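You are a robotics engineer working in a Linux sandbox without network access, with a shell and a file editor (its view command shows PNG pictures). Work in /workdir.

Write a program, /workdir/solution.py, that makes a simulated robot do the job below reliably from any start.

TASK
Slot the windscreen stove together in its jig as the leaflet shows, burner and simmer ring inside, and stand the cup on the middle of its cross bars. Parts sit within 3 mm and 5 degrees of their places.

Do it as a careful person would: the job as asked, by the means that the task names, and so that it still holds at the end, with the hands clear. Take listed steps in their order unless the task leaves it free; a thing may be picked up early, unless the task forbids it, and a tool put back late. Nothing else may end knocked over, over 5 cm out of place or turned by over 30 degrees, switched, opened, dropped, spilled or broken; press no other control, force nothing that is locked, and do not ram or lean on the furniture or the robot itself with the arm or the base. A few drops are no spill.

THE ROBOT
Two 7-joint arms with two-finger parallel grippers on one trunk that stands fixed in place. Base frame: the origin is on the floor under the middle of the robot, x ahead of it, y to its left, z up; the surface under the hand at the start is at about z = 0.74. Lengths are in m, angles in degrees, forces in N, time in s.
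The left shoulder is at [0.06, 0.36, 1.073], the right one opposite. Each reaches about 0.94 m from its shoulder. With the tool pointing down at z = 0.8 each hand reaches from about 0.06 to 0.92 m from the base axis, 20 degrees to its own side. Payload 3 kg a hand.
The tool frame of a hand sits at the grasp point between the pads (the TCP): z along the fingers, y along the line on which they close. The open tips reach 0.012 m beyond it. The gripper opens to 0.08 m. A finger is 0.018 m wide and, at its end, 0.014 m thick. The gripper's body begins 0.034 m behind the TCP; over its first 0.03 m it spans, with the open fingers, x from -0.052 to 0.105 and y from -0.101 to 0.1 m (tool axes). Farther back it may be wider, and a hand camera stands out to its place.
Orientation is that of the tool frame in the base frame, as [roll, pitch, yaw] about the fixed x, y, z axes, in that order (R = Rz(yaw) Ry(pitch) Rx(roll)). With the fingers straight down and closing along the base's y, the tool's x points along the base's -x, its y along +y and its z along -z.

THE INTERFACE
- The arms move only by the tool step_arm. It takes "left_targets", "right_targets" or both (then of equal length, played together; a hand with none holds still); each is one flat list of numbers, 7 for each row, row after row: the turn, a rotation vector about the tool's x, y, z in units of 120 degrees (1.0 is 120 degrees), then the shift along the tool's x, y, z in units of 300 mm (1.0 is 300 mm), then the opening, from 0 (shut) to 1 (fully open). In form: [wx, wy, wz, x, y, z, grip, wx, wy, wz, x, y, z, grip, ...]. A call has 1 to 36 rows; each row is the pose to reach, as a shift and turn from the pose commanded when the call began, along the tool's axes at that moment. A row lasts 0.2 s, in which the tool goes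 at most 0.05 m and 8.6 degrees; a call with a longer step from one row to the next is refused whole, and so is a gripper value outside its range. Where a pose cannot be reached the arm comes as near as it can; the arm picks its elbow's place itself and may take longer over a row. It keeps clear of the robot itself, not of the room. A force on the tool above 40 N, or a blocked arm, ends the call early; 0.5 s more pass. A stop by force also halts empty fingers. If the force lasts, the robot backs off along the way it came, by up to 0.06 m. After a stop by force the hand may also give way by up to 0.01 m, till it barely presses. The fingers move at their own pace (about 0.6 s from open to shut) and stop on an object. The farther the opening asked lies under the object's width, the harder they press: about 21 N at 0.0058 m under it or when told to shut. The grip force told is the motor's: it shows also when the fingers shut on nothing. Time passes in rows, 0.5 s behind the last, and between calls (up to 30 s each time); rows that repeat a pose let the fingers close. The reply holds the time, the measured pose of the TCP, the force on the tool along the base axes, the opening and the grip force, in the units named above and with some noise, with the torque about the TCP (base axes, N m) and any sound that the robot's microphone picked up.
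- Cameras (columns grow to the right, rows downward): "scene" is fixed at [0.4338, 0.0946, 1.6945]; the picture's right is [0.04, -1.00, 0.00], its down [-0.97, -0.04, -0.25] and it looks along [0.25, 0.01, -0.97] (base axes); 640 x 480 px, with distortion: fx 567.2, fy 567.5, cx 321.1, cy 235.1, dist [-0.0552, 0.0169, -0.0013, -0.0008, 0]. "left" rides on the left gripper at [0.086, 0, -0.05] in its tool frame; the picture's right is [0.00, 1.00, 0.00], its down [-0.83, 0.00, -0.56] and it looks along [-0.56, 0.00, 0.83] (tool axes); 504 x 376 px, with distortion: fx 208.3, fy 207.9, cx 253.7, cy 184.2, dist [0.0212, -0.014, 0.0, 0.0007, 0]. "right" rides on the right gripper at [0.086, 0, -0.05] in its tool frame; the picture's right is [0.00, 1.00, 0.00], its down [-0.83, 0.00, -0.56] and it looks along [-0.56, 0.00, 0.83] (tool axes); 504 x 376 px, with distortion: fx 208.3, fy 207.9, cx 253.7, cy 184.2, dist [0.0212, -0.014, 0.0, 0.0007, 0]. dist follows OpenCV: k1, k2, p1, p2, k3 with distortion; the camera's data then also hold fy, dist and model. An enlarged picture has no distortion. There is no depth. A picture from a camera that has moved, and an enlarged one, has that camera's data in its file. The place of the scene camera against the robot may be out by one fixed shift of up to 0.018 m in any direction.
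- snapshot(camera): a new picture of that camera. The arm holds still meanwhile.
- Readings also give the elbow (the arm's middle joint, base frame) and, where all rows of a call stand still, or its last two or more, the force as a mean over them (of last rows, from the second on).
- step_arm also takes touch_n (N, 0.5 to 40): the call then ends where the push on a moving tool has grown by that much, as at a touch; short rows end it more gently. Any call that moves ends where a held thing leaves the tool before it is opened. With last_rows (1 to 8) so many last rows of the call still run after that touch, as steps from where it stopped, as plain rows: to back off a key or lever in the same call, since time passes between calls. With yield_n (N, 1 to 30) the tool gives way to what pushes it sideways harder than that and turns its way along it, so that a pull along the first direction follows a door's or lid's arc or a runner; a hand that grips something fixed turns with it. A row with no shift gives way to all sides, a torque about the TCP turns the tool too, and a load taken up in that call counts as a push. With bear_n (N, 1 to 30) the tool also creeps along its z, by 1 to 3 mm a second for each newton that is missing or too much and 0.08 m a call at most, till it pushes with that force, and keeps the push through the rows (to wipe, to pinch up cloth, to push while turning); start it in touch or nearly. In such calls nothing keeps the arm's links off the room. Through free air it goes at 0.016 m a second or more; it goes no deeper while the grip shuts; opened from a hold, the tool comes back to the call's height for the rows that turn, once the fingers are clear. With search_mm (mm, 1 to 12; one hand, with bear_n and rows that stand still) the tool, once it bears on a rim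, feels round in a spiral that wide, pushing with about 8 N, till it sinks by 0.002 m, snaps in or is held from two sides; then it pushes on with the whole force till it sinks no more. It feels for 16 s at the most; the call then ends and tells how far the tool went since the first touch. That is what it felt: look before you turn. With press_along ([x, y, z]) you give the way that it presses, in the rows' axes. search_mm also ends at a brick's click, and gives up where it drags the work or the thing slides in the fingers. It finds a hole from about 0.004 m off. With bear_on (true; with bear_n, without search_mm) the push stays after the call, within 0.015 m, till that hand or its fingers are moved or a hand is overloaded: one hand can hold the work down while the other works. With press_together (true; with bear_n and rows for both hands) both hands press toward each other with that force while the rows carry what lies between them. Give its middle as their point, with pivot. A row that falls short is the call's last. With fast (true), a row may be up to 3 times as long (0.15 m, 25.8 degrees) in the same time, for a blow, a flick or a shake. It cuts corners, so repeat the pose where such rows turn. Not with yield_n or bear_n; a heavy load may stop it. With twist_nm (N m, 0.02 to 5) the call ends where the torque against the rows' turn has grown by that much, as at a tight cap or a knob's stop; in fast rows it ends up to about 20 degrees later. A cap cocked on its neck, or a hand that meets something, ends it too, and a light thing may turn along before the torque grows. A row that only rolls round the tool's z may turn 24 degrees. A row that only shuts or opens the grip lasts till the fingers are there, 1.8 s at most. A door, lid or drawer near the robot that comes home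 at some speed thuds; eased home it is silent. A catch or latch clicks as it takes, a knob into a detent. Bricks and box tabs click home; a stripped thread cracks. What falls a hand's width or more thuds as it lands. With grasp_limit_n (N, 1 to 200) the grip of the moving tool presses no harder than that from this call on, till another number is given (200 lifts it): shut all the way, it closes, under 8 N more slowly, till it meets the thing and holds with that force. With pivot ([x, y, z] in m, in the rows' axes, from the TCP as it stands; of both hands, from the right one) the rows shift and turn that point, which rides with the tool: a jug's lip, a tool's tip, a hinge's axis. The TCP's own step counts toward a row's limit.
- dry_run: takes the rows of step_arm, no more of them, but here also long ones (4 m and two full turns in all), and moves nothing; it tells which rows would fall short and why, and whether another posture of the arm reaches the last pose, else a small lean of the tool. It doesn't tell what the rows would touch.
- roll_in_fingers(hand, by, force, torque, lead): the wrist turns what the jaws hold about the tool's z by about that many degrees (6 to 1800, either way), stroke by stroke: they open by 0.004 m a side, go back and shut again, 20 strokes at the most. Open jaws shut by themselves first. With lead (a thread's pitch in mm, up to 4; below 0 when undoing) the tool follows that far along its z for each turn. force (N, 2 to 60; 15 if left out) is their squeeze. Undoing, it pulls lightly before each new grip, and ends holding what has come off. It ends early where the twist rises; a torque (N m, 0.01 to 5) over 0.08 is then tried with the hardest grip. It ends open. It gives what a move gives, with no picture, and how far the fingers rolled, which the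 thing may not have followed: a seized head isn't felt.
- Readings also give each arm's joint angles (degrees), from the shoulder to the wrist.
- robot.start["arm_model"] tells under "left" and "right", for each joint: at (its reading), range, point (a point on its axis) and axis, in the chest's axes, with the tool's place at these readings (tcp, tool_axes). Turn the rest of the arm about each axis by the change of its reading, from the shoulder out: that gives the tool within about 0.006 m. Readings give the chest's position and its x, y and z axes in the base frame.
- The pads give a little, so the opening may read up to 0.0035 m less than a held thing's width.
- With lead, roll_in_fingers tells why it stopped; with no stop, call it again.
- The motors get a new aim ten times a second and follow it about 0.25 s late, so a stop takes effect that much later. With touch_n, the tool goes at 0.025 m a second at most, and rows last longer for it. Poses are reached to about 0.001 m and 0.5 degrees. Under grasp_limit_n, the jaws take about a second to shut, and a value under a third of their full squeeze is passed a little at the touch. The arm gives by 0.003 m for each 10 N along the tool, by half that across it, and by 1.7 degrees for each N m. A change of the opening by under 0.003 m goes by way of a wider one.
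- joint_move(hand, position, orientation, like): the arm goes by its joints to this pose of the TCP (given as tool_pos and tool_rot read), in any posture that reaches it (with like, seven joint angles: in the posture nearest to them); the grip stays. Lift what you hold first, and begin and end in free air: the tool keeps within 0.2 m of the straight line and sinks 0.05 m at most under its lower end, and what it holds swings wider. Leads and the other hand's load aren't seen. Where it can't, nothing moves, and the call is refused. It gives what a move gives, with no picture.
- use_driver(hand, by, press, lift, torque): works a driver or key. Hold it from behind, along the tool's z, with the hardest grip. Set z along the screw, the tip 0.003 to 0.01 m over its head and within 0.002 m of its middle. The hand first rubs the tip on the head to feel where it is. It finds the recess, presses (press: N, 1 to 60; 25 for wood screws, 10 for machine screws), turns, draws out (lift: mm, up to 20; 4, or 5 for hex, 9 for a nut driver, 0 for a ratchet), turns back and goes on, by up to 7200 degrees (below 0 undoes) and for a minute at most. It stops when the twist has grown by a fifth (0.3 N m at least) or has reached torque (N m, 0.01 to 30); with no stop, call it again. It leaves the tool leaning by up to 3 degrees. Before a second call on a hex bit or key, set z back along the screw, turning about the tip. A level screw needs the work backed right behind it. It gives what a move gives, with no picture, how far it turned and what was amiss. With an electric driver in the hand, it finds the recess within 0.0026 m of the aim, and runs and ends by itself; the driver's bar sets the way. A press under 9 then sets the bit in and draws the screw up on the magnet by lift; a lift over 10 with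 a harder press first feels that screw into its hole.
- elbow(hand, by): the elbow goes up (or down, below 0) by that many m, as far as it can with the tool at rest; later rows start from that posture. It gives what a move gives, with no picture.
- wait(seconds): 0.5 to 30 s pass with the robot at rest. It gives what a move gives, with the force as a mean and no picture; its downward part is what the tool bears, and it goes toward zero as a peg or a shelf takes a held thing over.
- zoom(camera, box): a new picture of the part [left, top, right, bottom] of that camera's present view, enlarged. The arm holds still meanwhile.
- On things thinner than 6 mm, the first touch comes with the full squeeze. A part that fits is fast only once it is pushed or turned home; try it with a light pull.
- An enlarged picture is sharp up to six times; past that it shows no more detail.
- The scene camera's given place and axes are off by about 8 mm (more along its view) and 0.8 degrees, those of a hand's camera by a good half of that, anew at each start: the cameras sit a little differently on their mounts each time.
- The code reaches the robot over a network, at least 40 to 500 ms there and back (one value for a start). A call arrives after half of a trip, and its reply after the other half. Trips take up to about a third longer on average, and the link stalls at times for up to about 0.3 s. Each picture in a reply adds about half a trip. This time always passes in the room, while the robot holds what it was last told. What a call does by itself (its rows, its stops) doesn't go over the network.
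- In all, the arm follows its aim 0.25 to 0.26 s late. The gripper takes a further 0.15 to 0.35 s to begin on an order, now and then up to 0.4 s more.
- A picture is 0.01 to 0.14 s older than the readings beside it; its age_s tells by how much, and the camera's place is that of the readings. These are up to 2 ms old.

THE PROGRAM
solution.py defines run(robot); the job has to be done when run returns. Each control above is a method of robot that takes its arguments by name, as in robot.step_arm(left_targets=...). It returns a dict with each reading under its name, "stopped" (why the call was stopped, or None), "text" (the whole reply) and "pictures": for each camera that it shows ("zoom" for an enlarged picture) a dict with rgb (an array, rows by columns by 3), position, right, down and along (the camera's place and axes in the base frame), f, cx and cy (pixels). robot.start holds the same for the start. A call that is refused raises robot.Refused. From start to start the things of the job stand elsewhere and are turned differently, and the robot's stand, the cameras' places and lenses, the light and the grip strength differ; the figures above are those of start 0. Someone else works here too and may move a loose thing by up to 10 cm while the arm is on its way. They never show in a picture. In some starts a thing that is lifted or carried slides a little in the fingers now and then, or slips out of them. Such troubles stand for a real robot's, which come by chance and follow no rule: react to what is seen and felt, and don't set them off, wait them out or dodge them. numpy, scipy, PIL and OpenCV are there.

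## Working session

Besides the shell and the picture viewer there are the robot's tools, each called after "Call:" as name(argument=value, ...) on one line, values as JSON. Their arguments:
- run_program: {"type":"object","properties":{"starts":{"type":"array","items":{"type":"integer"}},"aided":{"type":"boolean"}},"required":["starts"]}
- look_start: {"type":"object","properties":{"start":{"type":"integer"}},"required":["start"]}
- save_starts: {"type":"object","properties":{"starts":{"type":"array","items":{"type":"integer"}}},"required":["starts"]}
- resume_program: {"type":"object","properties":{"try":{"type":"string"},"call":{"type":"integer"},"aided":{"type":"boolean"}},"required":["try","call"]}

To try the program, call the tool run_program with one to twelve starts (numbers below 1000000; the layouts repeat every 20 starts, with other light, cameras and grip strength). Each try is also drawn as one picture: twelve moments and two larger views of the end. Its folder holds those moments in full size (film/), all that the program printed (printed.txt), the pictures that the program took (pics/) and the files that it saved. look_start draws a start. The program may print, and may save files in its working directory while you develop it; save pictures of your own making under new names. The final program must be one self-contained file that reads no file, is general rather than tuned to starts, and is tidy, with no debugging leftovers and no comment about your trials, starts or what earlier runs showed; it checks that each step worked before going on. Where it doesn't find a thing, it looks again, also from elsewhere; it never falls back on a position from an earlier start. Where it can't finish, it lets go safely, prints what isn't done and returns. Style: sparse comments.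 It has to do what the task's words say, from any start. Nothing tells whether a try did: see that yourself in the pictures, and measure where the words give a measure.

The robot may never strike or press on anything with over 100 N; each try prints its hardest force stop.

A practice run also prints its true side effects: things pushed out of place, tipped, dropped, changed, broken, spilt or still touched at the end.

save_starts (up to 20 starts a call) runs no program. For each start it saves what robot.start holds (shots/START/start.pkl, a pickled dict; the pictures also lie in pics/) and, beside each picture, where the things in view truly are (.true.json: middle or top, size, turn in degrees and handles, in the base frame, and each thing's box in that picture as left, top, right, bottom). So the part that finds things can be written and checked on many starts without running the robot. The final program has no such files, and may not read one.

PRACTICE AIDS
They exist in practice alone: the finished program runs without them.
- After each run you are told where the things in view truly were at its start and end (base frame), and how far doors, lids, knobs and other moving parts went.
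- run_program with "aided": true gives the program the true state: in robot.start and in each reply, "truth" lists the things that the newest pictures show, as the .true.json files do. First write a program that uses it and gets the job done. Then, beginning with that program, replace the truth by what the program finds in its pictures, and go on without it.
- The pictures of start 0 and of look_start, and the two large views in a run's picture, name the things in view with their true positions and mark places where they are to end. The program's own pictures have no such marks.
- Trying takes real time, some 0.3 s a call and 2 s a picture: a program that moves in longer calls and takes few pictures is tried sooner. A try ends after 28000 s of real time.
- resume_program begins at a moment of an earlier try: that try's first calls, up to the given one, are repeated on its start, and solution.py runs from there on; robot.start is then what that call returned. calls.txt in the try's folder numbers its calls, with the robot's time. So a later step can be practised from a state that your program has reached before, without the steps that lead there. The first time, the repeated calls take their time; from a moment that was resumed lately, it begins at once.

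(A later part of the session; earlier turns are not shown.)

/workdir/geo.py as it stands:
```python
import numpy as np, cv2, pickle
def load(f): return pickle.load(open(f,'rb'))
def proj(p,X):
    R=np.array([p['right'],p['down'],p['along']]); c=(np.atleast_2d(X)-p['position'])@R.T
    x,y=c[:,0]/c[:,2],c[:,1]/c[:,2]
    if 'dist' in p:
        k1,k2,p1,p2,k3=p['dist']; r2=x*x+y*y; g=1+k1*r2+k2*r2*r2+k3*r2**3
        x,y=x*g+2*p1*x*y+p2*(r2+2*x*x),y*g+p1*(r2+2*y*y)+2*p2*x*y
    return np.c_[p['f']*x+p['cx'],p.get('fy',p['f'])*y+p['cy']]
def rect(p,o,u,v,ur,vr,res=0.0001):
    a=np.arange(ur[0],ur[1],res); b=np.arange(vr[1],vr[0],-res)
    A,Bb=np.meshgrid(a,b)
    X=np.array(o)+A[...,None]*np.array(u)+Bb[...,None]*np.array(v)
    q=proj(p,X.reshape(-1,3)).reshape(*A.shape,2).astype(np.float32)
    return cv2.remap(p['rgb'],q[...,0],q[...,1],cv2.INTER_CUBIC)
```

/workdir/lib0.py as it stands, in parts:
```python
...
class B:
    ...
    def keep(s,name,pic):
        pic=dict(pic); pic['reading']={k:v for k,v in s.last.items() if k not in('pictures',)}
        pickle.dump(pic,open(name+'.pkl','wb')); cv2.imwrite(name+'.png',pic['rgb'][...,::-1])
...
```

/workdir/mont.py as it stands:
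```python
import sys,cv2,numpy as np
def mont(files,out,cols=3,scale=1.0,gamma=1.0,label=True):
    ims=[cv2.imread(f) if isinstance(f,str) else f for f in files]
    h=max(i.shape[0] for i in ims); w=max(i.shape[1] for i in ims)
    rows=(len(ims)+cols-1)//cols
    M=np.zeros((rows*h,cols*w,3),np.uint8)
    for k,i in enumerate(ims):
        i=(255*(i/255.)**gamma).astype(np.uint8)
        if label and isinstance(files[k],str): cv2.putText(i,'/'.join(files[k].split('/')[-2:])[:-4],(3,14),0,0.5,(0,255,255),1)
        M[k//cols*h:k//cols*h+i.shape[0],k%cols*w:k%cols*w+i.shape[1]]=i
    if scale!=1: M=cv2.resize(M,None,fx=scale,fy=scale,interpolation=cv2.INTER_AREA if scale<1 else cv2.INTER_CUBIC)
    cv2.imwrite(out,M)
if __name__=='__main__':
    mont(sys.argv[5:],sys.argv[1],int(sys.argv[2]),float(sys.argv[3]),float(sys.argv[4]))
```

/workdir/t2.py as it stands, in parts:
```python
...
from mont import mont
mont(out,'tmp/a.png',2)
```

```bash
cd /workdir && cat > vis.py <<'EOF'
import cv2
import numpy as np
from scipy.spatial.transform import Rotation as Rot

MM = 0.001
X, Y, Z = np.eye(3)


def unit(v):
    return v / np.maximum(np.linalg.norm(v, axis=-1, keepdims=True), 1e-12)


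def frame(R=None, p=(0, 0, 0)):
    T = np.eye(4)
    if R is not None:
        T[:3, :3] = R
    T[:3, 3] = p
    return T


def turn(axis, degrees):
    return Rot.from_rotvec(np.asarray(axis, float) * degrees, degrees=True).as_matrix()


def shift(x=0.0, y=0.0, z=0.0):
    return frame(p=(x, y, z))


def twist(v):
    return frame(Rot.from_rotvec(v[3:]).as_matrix(), v[:3])


def inv(T):
    return frame(T[:3, :3].T, -T[:3, :3].T @ T[:3, 3])


def apply(T, P):
    return np.asarray(P) @ T[:3, :3].T + T[:3, 3]


def angle(R):
    return np.degrees(Rot.from_matrix(R[:3, :3]).magnitude())


class Prism:
    """An outline with holes, drawn out along the local z, placed in its thing by `at`."""
    CELL = 0.1 * MM

    def __init__(self, outline, z0, z1, at=None, holes=(), step=2 * MM, weight=1.0):
        self.at = np.eye(4) if at is None else at
        loops = [np.array(l, float) for l in (outline, *holes)]
        self.lo = np.r_[loops[0].min(0), z0]
        self.hi = np.r_[loops[0].max(0), z1]
        self.cell = max(self.CELL, (self.hi - self.lo)[:2].max() / 1500)
        self.mask = np.zeros((np.ceil((self.hi - self.lo)[1::-1] / self.cell)).astype(int) + 1, np.uint8)
        rows = []
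        for k, loop in enumerate(loops):
            cv2.fillPoly(self.mask, [np.round((loop - self.lo[:2]) / self.cell * 16).astype(np.int32)],
                         int(k == 0), shift=4)
            nxt = np.roll(loop, -1, 0)
            area = np.sum(loop[:, 0] * nxt[:, 1] - loop[:, 1] * nxt[:, 0])
            d = unit(nxt - loop)
            out = np.c_[d[:, 1], -d[:, 0], np.zeros(len(d))] * np.sign(area) * (1 if k == 0 else -1)
            for i, (a, b) in enumerate(zip(loop, nxt)):
                for z, n in ((z0, -Z), (z1, Z)):
                    rows += self.along(np.r_[a, z], np.r_[b, z], out[i], n, step)
                if out[i] @ out[i - 1] < 0.5 and z1 - z0 > 3 * MM:
                    rows += self.along(np.r_[a, z0], np.r_[a, z1], out[i], out[i - 1], step)
        rows = np.array(rows)
        self.points = apply(self.at, rows[:, 0])
        self.tangent, self.n1, self.n2 = (rows[:, i] @ self.at[:3, :3].T for i in (1, 2, 3))
        self.weight = weight

    @staticmethod
    def along(a, b, n1, n2, step):
        n = max(1, int(round(np.linalg.norm(b - a) / step)))
        return [(a + (b - a) * (i + 0.5) / n, unit(b - a), n1, n2) for i in range(n)]

    def edges(self, eye):
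        """Edge points, tangents, outward nudges and weights as seen from `eye` (thing's frame)."""
        ray = unit(eye - self.points)
        f1, f2 = np.sum(ray * self.n1, 1), np.sum(ray * self.n2, 1)
        ok = np.maximum(f1, f2) > 0.02
        w = np.where(np.minimum(f1, f2) < 0.02, 1.0, 0.5) * self.weight
        return self.points[ok], self.tangent[ok], unit(self.n1 + self.n2)[ok], w[ok]

    def inside(self, P):
        ij = np.clip(np.round((P[..., :2] - self.lo[:2]) / self.cell).astype(int), 0, np.array(self.mask.shape[::-1]) - 1)
        return self.mask[ij[..., 1], ij[..., 0]] > 0


def hides(solid, T, eye, P):
    """Which of the points P the solid, in a thing at T, hides from the eye."""
    back = inv(T @ solid.at)
    a = apply(back, P)
    d = apply(back, eye) - a
    d[np.abs(d) < 1e-9] = 1e-9
    t0, t1 = (solid.lo - a) / d, (solid.hi - a) / d
    near, far = np.maximum(np.minimum(t0, t1).max(1), 0), np.minimum(np.maximum(t0, t1).min(1), 1)
    hit = near < far
    if hit.any():
        t = near[hit, None] + (far - near)[hit, None] * np.linspace(0.01, 0.99, 20)
        hit[hit] = solid.inside(a[hit, None] + d[hit, None] * t[..., None]).any(1)
    return hit


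def rectangle(x0, x1, y0, y1):
    return [(x0, y0), (x1, y0), (x1, y1), (x0, y1)]


def block(x0, x1, y0, y1, z0, z1, **kw):
    return Prism(np.array(rectangle(x0, x1, y0, y1)) * MM, z0 * MM, z1 * MM, **kw)


class View:
    """A picture with its camera: T takes camera axes (right, down, along) to the base."""

    def __init__(self, pic):
        self.rgb = pic['rgb']
        self.T = frame(Rot.from_matrix(np.array([pic['right'], pic['down'], pic['along']]).T).as_matrix(), pic['position'])
        self.f = np.array([pic['f'], pic.get('fy', pic['f'])])
        self.c = np.array([pic['cx'], pic['cy']])
        self.dist = pic.get('dist')
        self.size = np.array(self.rgb.shape[1::-1])
        self.image = cv2.GaussianBlur(np.sqrt(self.rgb.astype(np.float32) + 4), (0, 0), 0.7)

    def pixels(self, C):
        xy = C[..., :2] / np.maximum(C[..., 2:], 1e-4)
        if self.dist is not None:
            k1, k2, p1, p2, k3 = self.dist
            x, y = xy[..., 0], xy[..., 1]
            r2 = np.minimum(x * x + y * y, 3)
            g = 1 + r2 * (k1 + r2 * (k2 + r2 * k3))
            xy = np.stack([x * g + 2 * p1 * x * y + p2 * (r2 + 2 * x * x),
                           y * g + 2 * p2 * x * y + p1 * (r2 + 2 * y * y)], -1)
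        return xy * self.f + self.c

    def project(self, P):
        return self.pixels(apply(inv(self.T), P))

    def within(self, uv, margin=3):
        return np.all((uv > margin) & (uv < self.size - 1 - margin), -1)

    def sample(self, image, uv):
        uv = uv.astype(np.float32)
        flat = uv.reshape(-1, uv.shape[-2], 2)
        out = cv2.remap(image, flat[..., 0], flat[..., 1], cv2.INTER_LINEAR, borderMode=cv2.BORDER_REPLICATE)
        return out.reshape(uv.shape[:-1] + image.shape[2:])
EOF
cat > t4.py <<'EOF'
from vis import *
from geo import load
import sys,glob
from scipy.optimize import least_squares
np.set_printoptions(precision=2,suppress=True,linewidth=170)
YZX=frame(np.array([Y,Z,X]).T)
def jig(ji=60.4,jo=70.4,jh=4,rh=17,ro=4.5,ri=3,rl=30,sr=25.3,so=28,sh=5,ry=46):
    S={}
    for s in(-1,1):
        S[f'jy{s}']=block(-jo,jo,*sorted((s*ji,s*jo)),0,jh)
        S[f'jx{s}']=block(*sorted((s*ji,s*jo)),-60,60,0,jh)
        for t in(-1,1):
            o=np.array([(1.5,2),(ro,2),(ro,rh),(ri,rh),(1.5,rh-2.5)])*[t,1]+[s*ry,0]
            S[f'r{s}{t}']=Prism(o*MM,-rl*MM,rl*MM,at=YZX)
    a=np.linspace(0,2*np.pi,60,endpoint=False); c=np.c_[np.cos(a),np.sin(a)]*MM
    S['seat']=Prism(c*so,2*MM,sh*MM,holes=[c*sr],step=4*MM)
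    S['floor']=block(-60,60,-60,60,0,2,weight=0)
    return list(S.values())
def visible(S,eye):
    E=[s.edges(eye) for s in S]; P,T,N,W=(np.concatenate([e[i] for e in E]) for i in range(4))
    ok=(W>0)&(P[:,2]>2.5*MM)
    for s in S: ok&=~hides(s,np.eye(4),eye,P+N*0.25*MM)
    return P[ok],T[ok],W[ok]
def profile(v,uv,n,L):
    t=n[:,::-1]*[1,-1]; o=np.arange(-L-1,L+1.1,0.5)
    pr=sum(v.sample(v.image,uv[:,None]+n[:,None]*o[:,None]+t[:,None]*k) for k in(-1.5,0,1.5))/3
    g=np.linalg.norm(pr[:,4:]-pr[:,:-4],axis=2)
    return o[2:-2],g
def match(v,uv,n,L,sig):
    o,g=profile(v,uv,n,L)
    pk=np.zeros_like(g); m=(g[:,1:-1]>=g[:,:-2])&(g[:,1:-1]>g[:,2:]); pk[:,1:-1]=np.where(m,g[:,1:-1],0)
    sc=np.minimum(pk,1.0)*np.exp(-.5*(o/sig)**2); i=np.clip(sc.argmax(1),1,len(o)-2); r=np.arange(len(i))
    a,b,c=g[r,i-1],g[r,i],g[r,i+1]
    return o[i]+.5*np.clip(.5*(a-c)/np.minimum(a-2*b+c,-1e-6),-.5,.5),pk[r,i]
def pnp(v,S,B):
    M=inv(v.T)@B
    P,T,W=visible(S,inv(M)[:3,3])
    def geom(M):
        uv=v.pixels(apply(M,P)); t=unit(v.pixels(apply(M,P+T*1e-4))-uv); return uv,t[:,::-1]*[1,-1]
    uv,n=geom(M); ok=v.within(uv)
    o,g=profile(v,uv[ok],n[ok],70); g=np.minimum(g,1.); g=cv2.GaussianBlur(g,(9,1),2)
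    sh=np.stack(np.meshgrid(*[np.arange(-45,46,1.)]*2),-1).reshape(-1,2)
    idx=np.round((sh@n[ok].T-o[0])*2).astype(int)
    best=sh[g[np.arange(ok.sum()),idx].sum(1).argmax()]
    M=frame(Rot.from_rotvec([-best[1]/v.f[0],best[0]/v.f[0],0]).as_matrix())@M
    for L in(6,4,3,2,2,1.5,1.5):
        uv,n=geom(M); d,s=match(v,uv,n,max(L,2),L/1.5); w=W*np.minimum(s,1)*(s>0.15)*v.within(uv); tg=uv+n*d[:,None]
        r=least_squares(lambda x:np.sqrt(w)*np.sum((geom(M@twist(x))[0]-tg)*n,1),np.zeros(6),loss='cauchy',f_scale=L/4,x_scale=[1e-3]*3+[1e-2]*3)
        M=M@twist(r.x)
    uv,n=geom(M); d,s=match(v,uv,n,2,1.5)
    return M,P,uv,n,d,s
if __name__=='__main__':
    S=jig(); ims=[]
    for f in sys.argv[3:]:
        v=View(load(f)); B=shift(float(sys.argv[1]),float(sys.argv[2]),0.752)
        M,P,uv,n,d,s=pnp(v,S,B)
        im=cv2.resize(v.rgb[...,::-1],None,fx=2,fy=2,interpolation=cv2.INTER_CUBIC)
        for p,dd,ss in zip(uv,d,s): cv2.circle(im,tuple(np.round((p*2+.5)*16).astype(int)),16,(0,255,0) if abs(dd)<.6 and ss>.15 else (0,0,255),-1,cv2.LINE_AA,4)
        ims.append(im); print(((v.T@M)[:3,3]-B[:3,3])*1000,np.median(abs(d)))
    from mont import mont
    mont(ims,'tmp/a.png',2,0.95,0.8)
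EOF
python3 t4.py 0.645 -0.01 runs/006_start13/right{00,02,06,09}.pkl
```

```text
[-4.35  1.48 -1.45] 0.6011660657823086
[-3.28  1.86 -3.  ] 0.6161118410527706
[-2.73  3.96 -1.35] 0.7191871702671051
[-2.12  5.44  0.52] 0.6259462088346481
```

View /workdir/tmp/a.png

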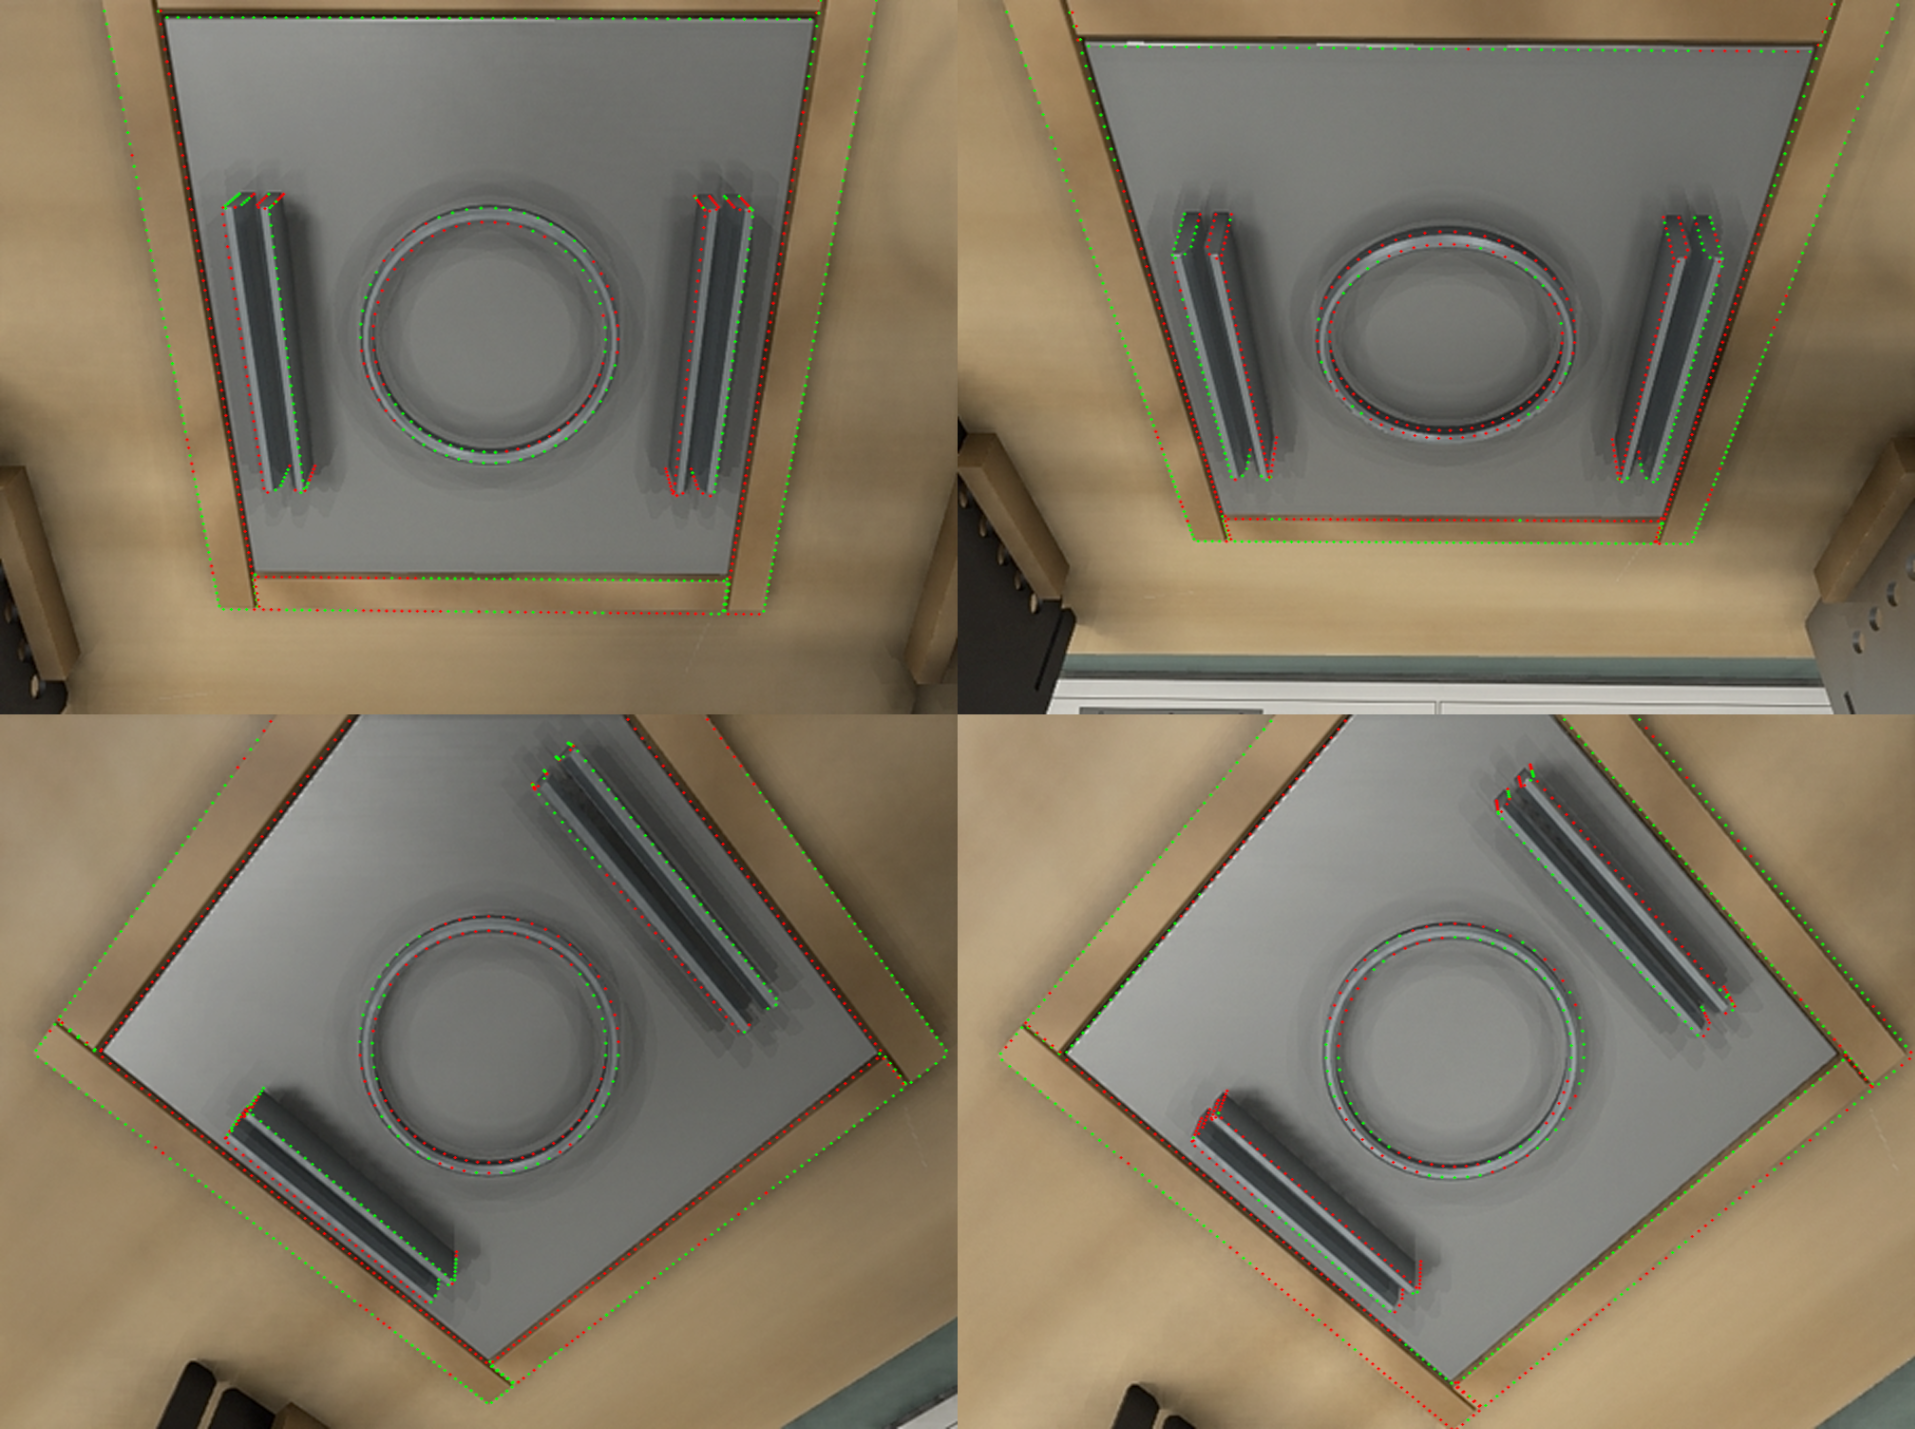

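```bash
cd /workdir && cat > t5.py <<'EOF'
from t4 import *
import pickle
names='ji jo jh rh ro ri rl sr so sh fl'.split()
def model(q):
    ji,jo,jh,rh,ro,ri,rl,sr,so,sh,fl=q
    P=[];T=[];N=[];K=[]
    def line(a,b,n,nudge,k):
        a=np.array(a,float);b=np.array(b,float)
        for t in (np.arange(n)+.5)/n: P.append(a+(b-a)*t);T.append(unit(b-a));N.append(unit(np.array(nudge,float)));K.append(k)
    for s in(-1,1):
        line((-55,s*ji,jh),(55,s*ji,jh),40,(0,-s,1),0); line((s*ji,-55,jh),(s*ji,55,jh),40,(-s,0,1),0)
        line((-55,s*jo,jh),(55,s*jo,jh),40,(0,s,1),1); line((s*jo,-55,jh),(s*jo,55,jh),40,(s,0,1),1)
        line((-55,s*fl,2),(55,s*fl,2),40,(0,0,1),2); line((s*fl,-55,2),(s*fl,55,2),40,(0,0,1),2)
        for t in(-1,1):
            line((-28,s*46+t*ro,rh),(28,s*46+t*ro,rh),25,(0,t,1),3); line((-28,s*46+t*ri,rh),(28,s*46+t*ri,rh),25,(0,-t,1),4)
            for e in(-1,1):
                line((e*rl,s*46+t*ro,4),(e*rl,s*46+t*ro,rh-1),5,(e,t,0),5); line((e*rl,s*46+t*(ro-.4),rh),(e*rl,s*46+t*(ri+.4),rh),2,(e,0,1),6)
    for a in np.linspace(0,2*np.pi,80,endpoint=False):
        c,s=np.cos(a),np.sin(a)
        for r,k,sg in((sr,7,-1),(so,8,1)): P.append((r*c,r*s,sh));T.append((-s,c,0));N.append(unit(np.array((sg*c,sg*s,1.))));K.append(k)
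    return np.array(P)*MM,np.array(T),np.array(N),np.array(K)
if __name__=='__main__':
    S=jig(); V=[]
    for st,B in((13,shift(.645,-.01,.752)),(9,shift(.645,.04,.752))):
        for f in sorted(glob.glob(f'runs/006_start{st}/*t[01]?.pkl')):
            pic=load(f); v=View(pic); V.append(dict(f=f,v=v,M=pnp(v,S,B)[0],B=B,pic=pic))
    q=np.array([60.4,70.4,4,17,4.5,3,30,25.3,28,5,60.])
    for it,L in enumerate((4,3,3,2,2,1.5,1.5,1.5)):
        S=jig(*q[:10]); P,T,N,K=model(q); dP=np.stack([(model(q+e*.01)[0]-P)/.01 for e in np.eye(len(q))],-1)
        H=np.eye(len(q))*1e-3; g=np.zeros(len(q)); keep=[]; D=[]
        for w_ in V:
            v,M=w_['v'],w_['M']; eye=inv(M)[:3,3]; ok=np.ones(len(P),bool)
            for s in S: ok&=~hides(s,np.eye(4),eye,P+N*.25*MM)
            pix=lambda M,P:v.pixels(apply(M,P))
            uv=pix(M,P); n=unit(pix(M,P+T*1e-4)-uv)[:,::-1]*[1,-1]; d,s=match(v,uv,n,max(L,2),L/1.5)
            w=ok*v.within(uv)*np.minimum(s,1)*(s>.15)/(1+(d/(L/4))**2)
            A=np.stack([np.sum((pix(M@twist(e*1e-6),P)-uv)*n,1)/1e-6 for e in np.eye(6)],1)
            C=np.stack([np.sum((pix(M,P+dP[...,j]*.01)-uv)*n,1)/.01 for j in range(len(q))],1)
            Ai=np.linalg.inv(A.T@(A*w[:,None])); AC=A.T@(C*w[:,None]); Ad=A.T@(w*d)
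            H+=C.T@(C*w[:,None])-AC.T@Ai@AC; g+=C.T@(w*d)-AC.T@Ai@Ad; keep.append((Ai,AC,Ad)); D.append(np.c_[K,d,s][w>0])
        dq=np.linalg.solve(H,g); q=q+dq
        for w_,(Ai,AC,Ad) in zip(V,keep): w_['M']=w_['M']@twist(Ai@(Ad-AC@dq))
        D=np.concatenate(D); print(dict(zip(names,q.round(2).tolist())),np.array([np.median(abs(D[D[:,0]==k,1])) for k in range(9)]))
    pickle.dump([{k:w[k] for k in('f','M','B','pic')}|{'T':w['v'].T} for w in V],open('tmp/pnp.pkl','wb'))
EOF
time python3 t5.py
cat > t6.py <<'EOF'
from t4 import *
V=load('tmp/pnp.pkl')
MOUNT=frame(Rot.from_matrix(np.array([[0,1,0],[-0.827,0,-0.562],[-0.562,0,0.827]]).T).as_matrix(),[0.086,0,-0.05])
def log(T): return np.r_[T[:3,3],Rot.from_matrix(T[:3,:3]).as_rotvec()]
for st in(13,9):
  for h in('right','left'):
    W=[w for w in V if f'start{st}/{h}' in w['f']]
    for mode in('cam','tool'):
        def T(w):
            r=w['pic']['reading']
            return w['T'] if mode=='cam' else frame(Rot.from_euler('xyz',r[h+'_tool_rot'],degrees=True).as_matrix(),r[h+'_tool_pos'])@MOUNT
        def res(x): return np.array([log(inv(w['B']@twist(x[6:]))@T(w)@twist(x[:6])@w['M']) for w in W])
        s=least_squares(lambda x:(res(x)*[1,1,1,.1,.1,.1]).ravel()*1000,np.zeros(12))
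        k=np.array([1000]*3+[57.3]*3); r=res(s.x)*k
        print(st,h,mode,'mount',s.x[:6]*k,'board',s.x[6:]*k,'rms',r.std(0))
        if st==13 and h=='right': print(r[:,:3].T)
EOF
python3 t6.py
```

```text
{'ji': 60.26, 'jo': 70.31, 'jh': 4.01, 'rh': 16.73, 'ro': 4.39, 'ri': 2.92, 'rl': 29.98, 'sr': 25.32, 'so': 27.95, 'sh': 4.97, 'fl': 60.05} [1.15 0.31 0.77 0.58 1.04 0.85 0.81 0.89 0.63]
{'ji': 60.14, 'jo': 70.22, 'jh': 4.06, 'rh': 16.58, 'ro': 4.32, 'ri': 2.79, 'rl': 29.97, 'sr': 25.34, 'so': 27.9, 'sh': 5.07, 'fl': 60.03} [1.03 0.38 0.45 0.54 0.89 0.68 0.69 0.87 0.62]
{'ji': 60.04, 'jo': 70.16, 'jh': 4.08, 'rh': 16.47, 'ro': 4.25, 'ri': 2.68, 'rl': 29.96, 'sr': 25.38, 'so': 27.84, 'sh': 5.17, 'fl': 59.98} [1.02 0.42 0.36 0.45 0.65 0.6  0.6  0.84 0.65]
{'ji': 59.96, 'jo': 70.11, 'jh': 4.04, 'rh': 16.36, 'ro': 4.2, 'ri': 2.63, 'rl': 29.96, 'sr': 25.43, 'so': 27.79, 'sh': 5.23, 'fl': 59.94} [0.87 0.43 0.32 0.31 0.37 0.45 0.49 0.68 0.62]
{'ji': 59.91, 'jo': 70.11, 'jh': 4.0, 'rh': 16.35, 'ro': 4.18, 'ri': 2.62, 'rl': 29.97, 'sr': 25.48, 'so': 27.75, 'sh': 5.32, 'fl': 59.93} [0.89 0.41 0.28 0.22 0.26 0.4  0.45 0.6  0.62]
{'ji': 59.88, 'jo': 70.14, 'jh': 3.93, 'rh': 16.4, 'ro': 4.17, 'ri': 2.62, 'rl': 29.96, 'sr': 25.51, 'so': 27.71, 'sh': 5.41, 'fl': 59.93} [0.9  0.4   nan 0.19 0.2  0.4  0.4  0.54 0.58]
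{'ji': 59.85, 'jo': 70.19, 'jh': 3.83, 'rh': 16.47, 'ro': 4.17, 'ri': 2.62, 'rl': 29.96, 'sr': 25.55, 'so': 27.67, 'sh': 5.5, 'fl': 59.93} [0.87 0.34  nan 0.16 0.17 0.4  0.38 0.49 0.55]
{'ji': 59.83, 'jo': 70.28, 'jh': 3.69, 'rh': 16.57, 'ro': 4.16, 'ri': 2.62, 'rl': 29.96, 'sr': 25.57, 'so': 27.64, 'sh': 5.61, 'fl': 59.93} [0.81 0.3   nan 0.16 0.17 0.39 0.35 0.46 0.53]
13 right cam mount [-0.67  3.02  0.19 -0.39 -0.17 -0.38] board [-0.86  0.15  1.22  0.02 -0.23  0.07] rms [0.13 0.17 0.68 0.47 0.13 0.05]
[[ 0.03 -0.19  0.12 -0.18 -0.01  0.21 -0.17  0.08 -0.2   0.22 -0.04  0.07  0.08 -0.03  0.02]
 [-0.19  0.01  0.1  -0.03 -0.13 -0.11  0.08 -0.13 -0.14  0.56 -0.05  0.02 -0.05  0.01  0.04]
 [-0.05 -0.03 -0.17 -0.37  0.04 -0.03 -0.1  -0.25 -0.48  2.45 -0.02 -0.44 -0.08 -0.41 -0.06]]
13 right tool mount [-0.55  3.15 -0.41 -0.39 -0.22 -0.29] board [ 0.04  0.02  0.61  0.03 -0.18 -0.03] rms [0.14 0.19 0.74 0.46 0.13 0.06]
[[ 0.03 -0.08  0.24 -0.23 -0.03 -0.13  0.08 -0.13  0.05  0.32  0.03 -0.04  0.   -0.05 -0.04]
 [ 0.05 -0.02 -0.36 -0.22 -0.08  0.02  0.17  0.15 -0.26  0.49 -0.06 -0.01  0.11  0.05 -0.04]
 [ 0.07 -0.21 -0.15 -0.3  -0.   -0.06 -0.06 -0.16 -0.45  2.71 -0.34 -0.49 -0.26 -0.35  0.06]]
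13 left cam mount [ 4.68 -3.45  5.   -0.54 -0.37  1.84] board [ 1.53  0.85 -1.55  0.46 -0.47 -1.85] rms [0.47 0.98 1.12 1.09 0.55 0.16]
13 left tool mount [ 4.65 -3.44  4.64 -0.57 -0.35  1.8 ] board [ 0.58  0.53 -1.54  0.45 -0.44 -1.79] rms [0.51 0.98 1.07 1.09 0.56 0.15]
9 right cam mount [ 2.16 -1.41  2.14  0.24  0.02 -0.62] board [-1.07 -0.09  0.37  0.   -0.07  0.11] rms [0.19 0.12 0.27 0.12 0.14 0.04]
9 right tool mount [ 2.28 -1.27  1.67  0.24 -0.06 -0.53] board [-0.06  0.25 -0.16 -0.02 -0.1   0.06] rms [0.19 0.13 0.3  0.13 0.14 0.04]
9 left cam mount [ 3.82 -0.35 -1.63  0.16 -1.2   1.36] board [ 0.92 -0.34  1.22 -0.25 -0.09 -1.78] rms [0.99 2.41 1.95 1.46 1.09 0.33]
9 left tool mount [ 3.69 -0.12 -2.15  0.12 -1.16  1.31] board [ 0.62 -1.01  1.6  -0.27 -0.15 -1.67] rms [0.96 2.35 1.94 1.47 1.09 0.33]
numpy/_core/fromnumeric.py:3860: RuntimeWarning: Mean of empty slice.
  return _methods._mean(a, axis=axis, dtype=dtype,
numpy/_core/_methods.py:144: RuntimeWarning: invalid value encountered in scalar divide
  ret = ret.dtype.type(ret / rcount)

real	0m11.863s
user	0m17.630s
sys	0m0.966s
```

```bash
cd /workdir && cat > t7.py <<'EOF'
from t4 import *
from mont import mont
V=load('tmp/pnp.pkl'); ims=[]
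for k in(1,3,7,8,30+1,30+3):
    w=V[k]; v=View(w['pic']); print(w['f'],inv(w['M'])[:3,3]*1000)
    for c in((60,60),(60,-60)):
        a=np.arange(-13,13,0.085); A,B=np.meshgrid(a,a)
        P=np.stack([c[0]-B,c[1]-A,A*0+4],-1)*MM
        im=v.sample(v.rgb,v.pixels(apply(w['M'],P)))[...,::-1].copy()
        for o in(0,10*np.sign(c[1])):
            x=int(round((-o+13)/0.085)); cv2.line(im,(x,0),(x,12),(0,255,0),1); cv2.line(im,(x,295),(x,305),(0,255,0),1)
        for o in(0,10):
            x=int(round((-o+13)/0.085)); cv2.line(im,(0,x),(12,x),(0,255,0),1); cv2.line(im,(295,x),(305,x),(0,255,0),1)
        ims.append(im)
mont(ims,'tmp/a.png',6,1,0.7)
EOF
python3 t7.py
```

```text
runs/006_start13/left01.pkl [-47.05   6.41 139.88]
runs/006_start13/left03.pkl [-16.51   1.88 197.66]
runs/006_start13/left07.pkl [ -4.42 -65.44 188.11]
runs/006_start13/left08.pkl [ -4.49 -31.63 196.65]
runs/006_start9/left01.pkl [-48.74   1.99 148.34]
runs/006_start9/left03.pkl [-12.98   3.75 205.22]
```

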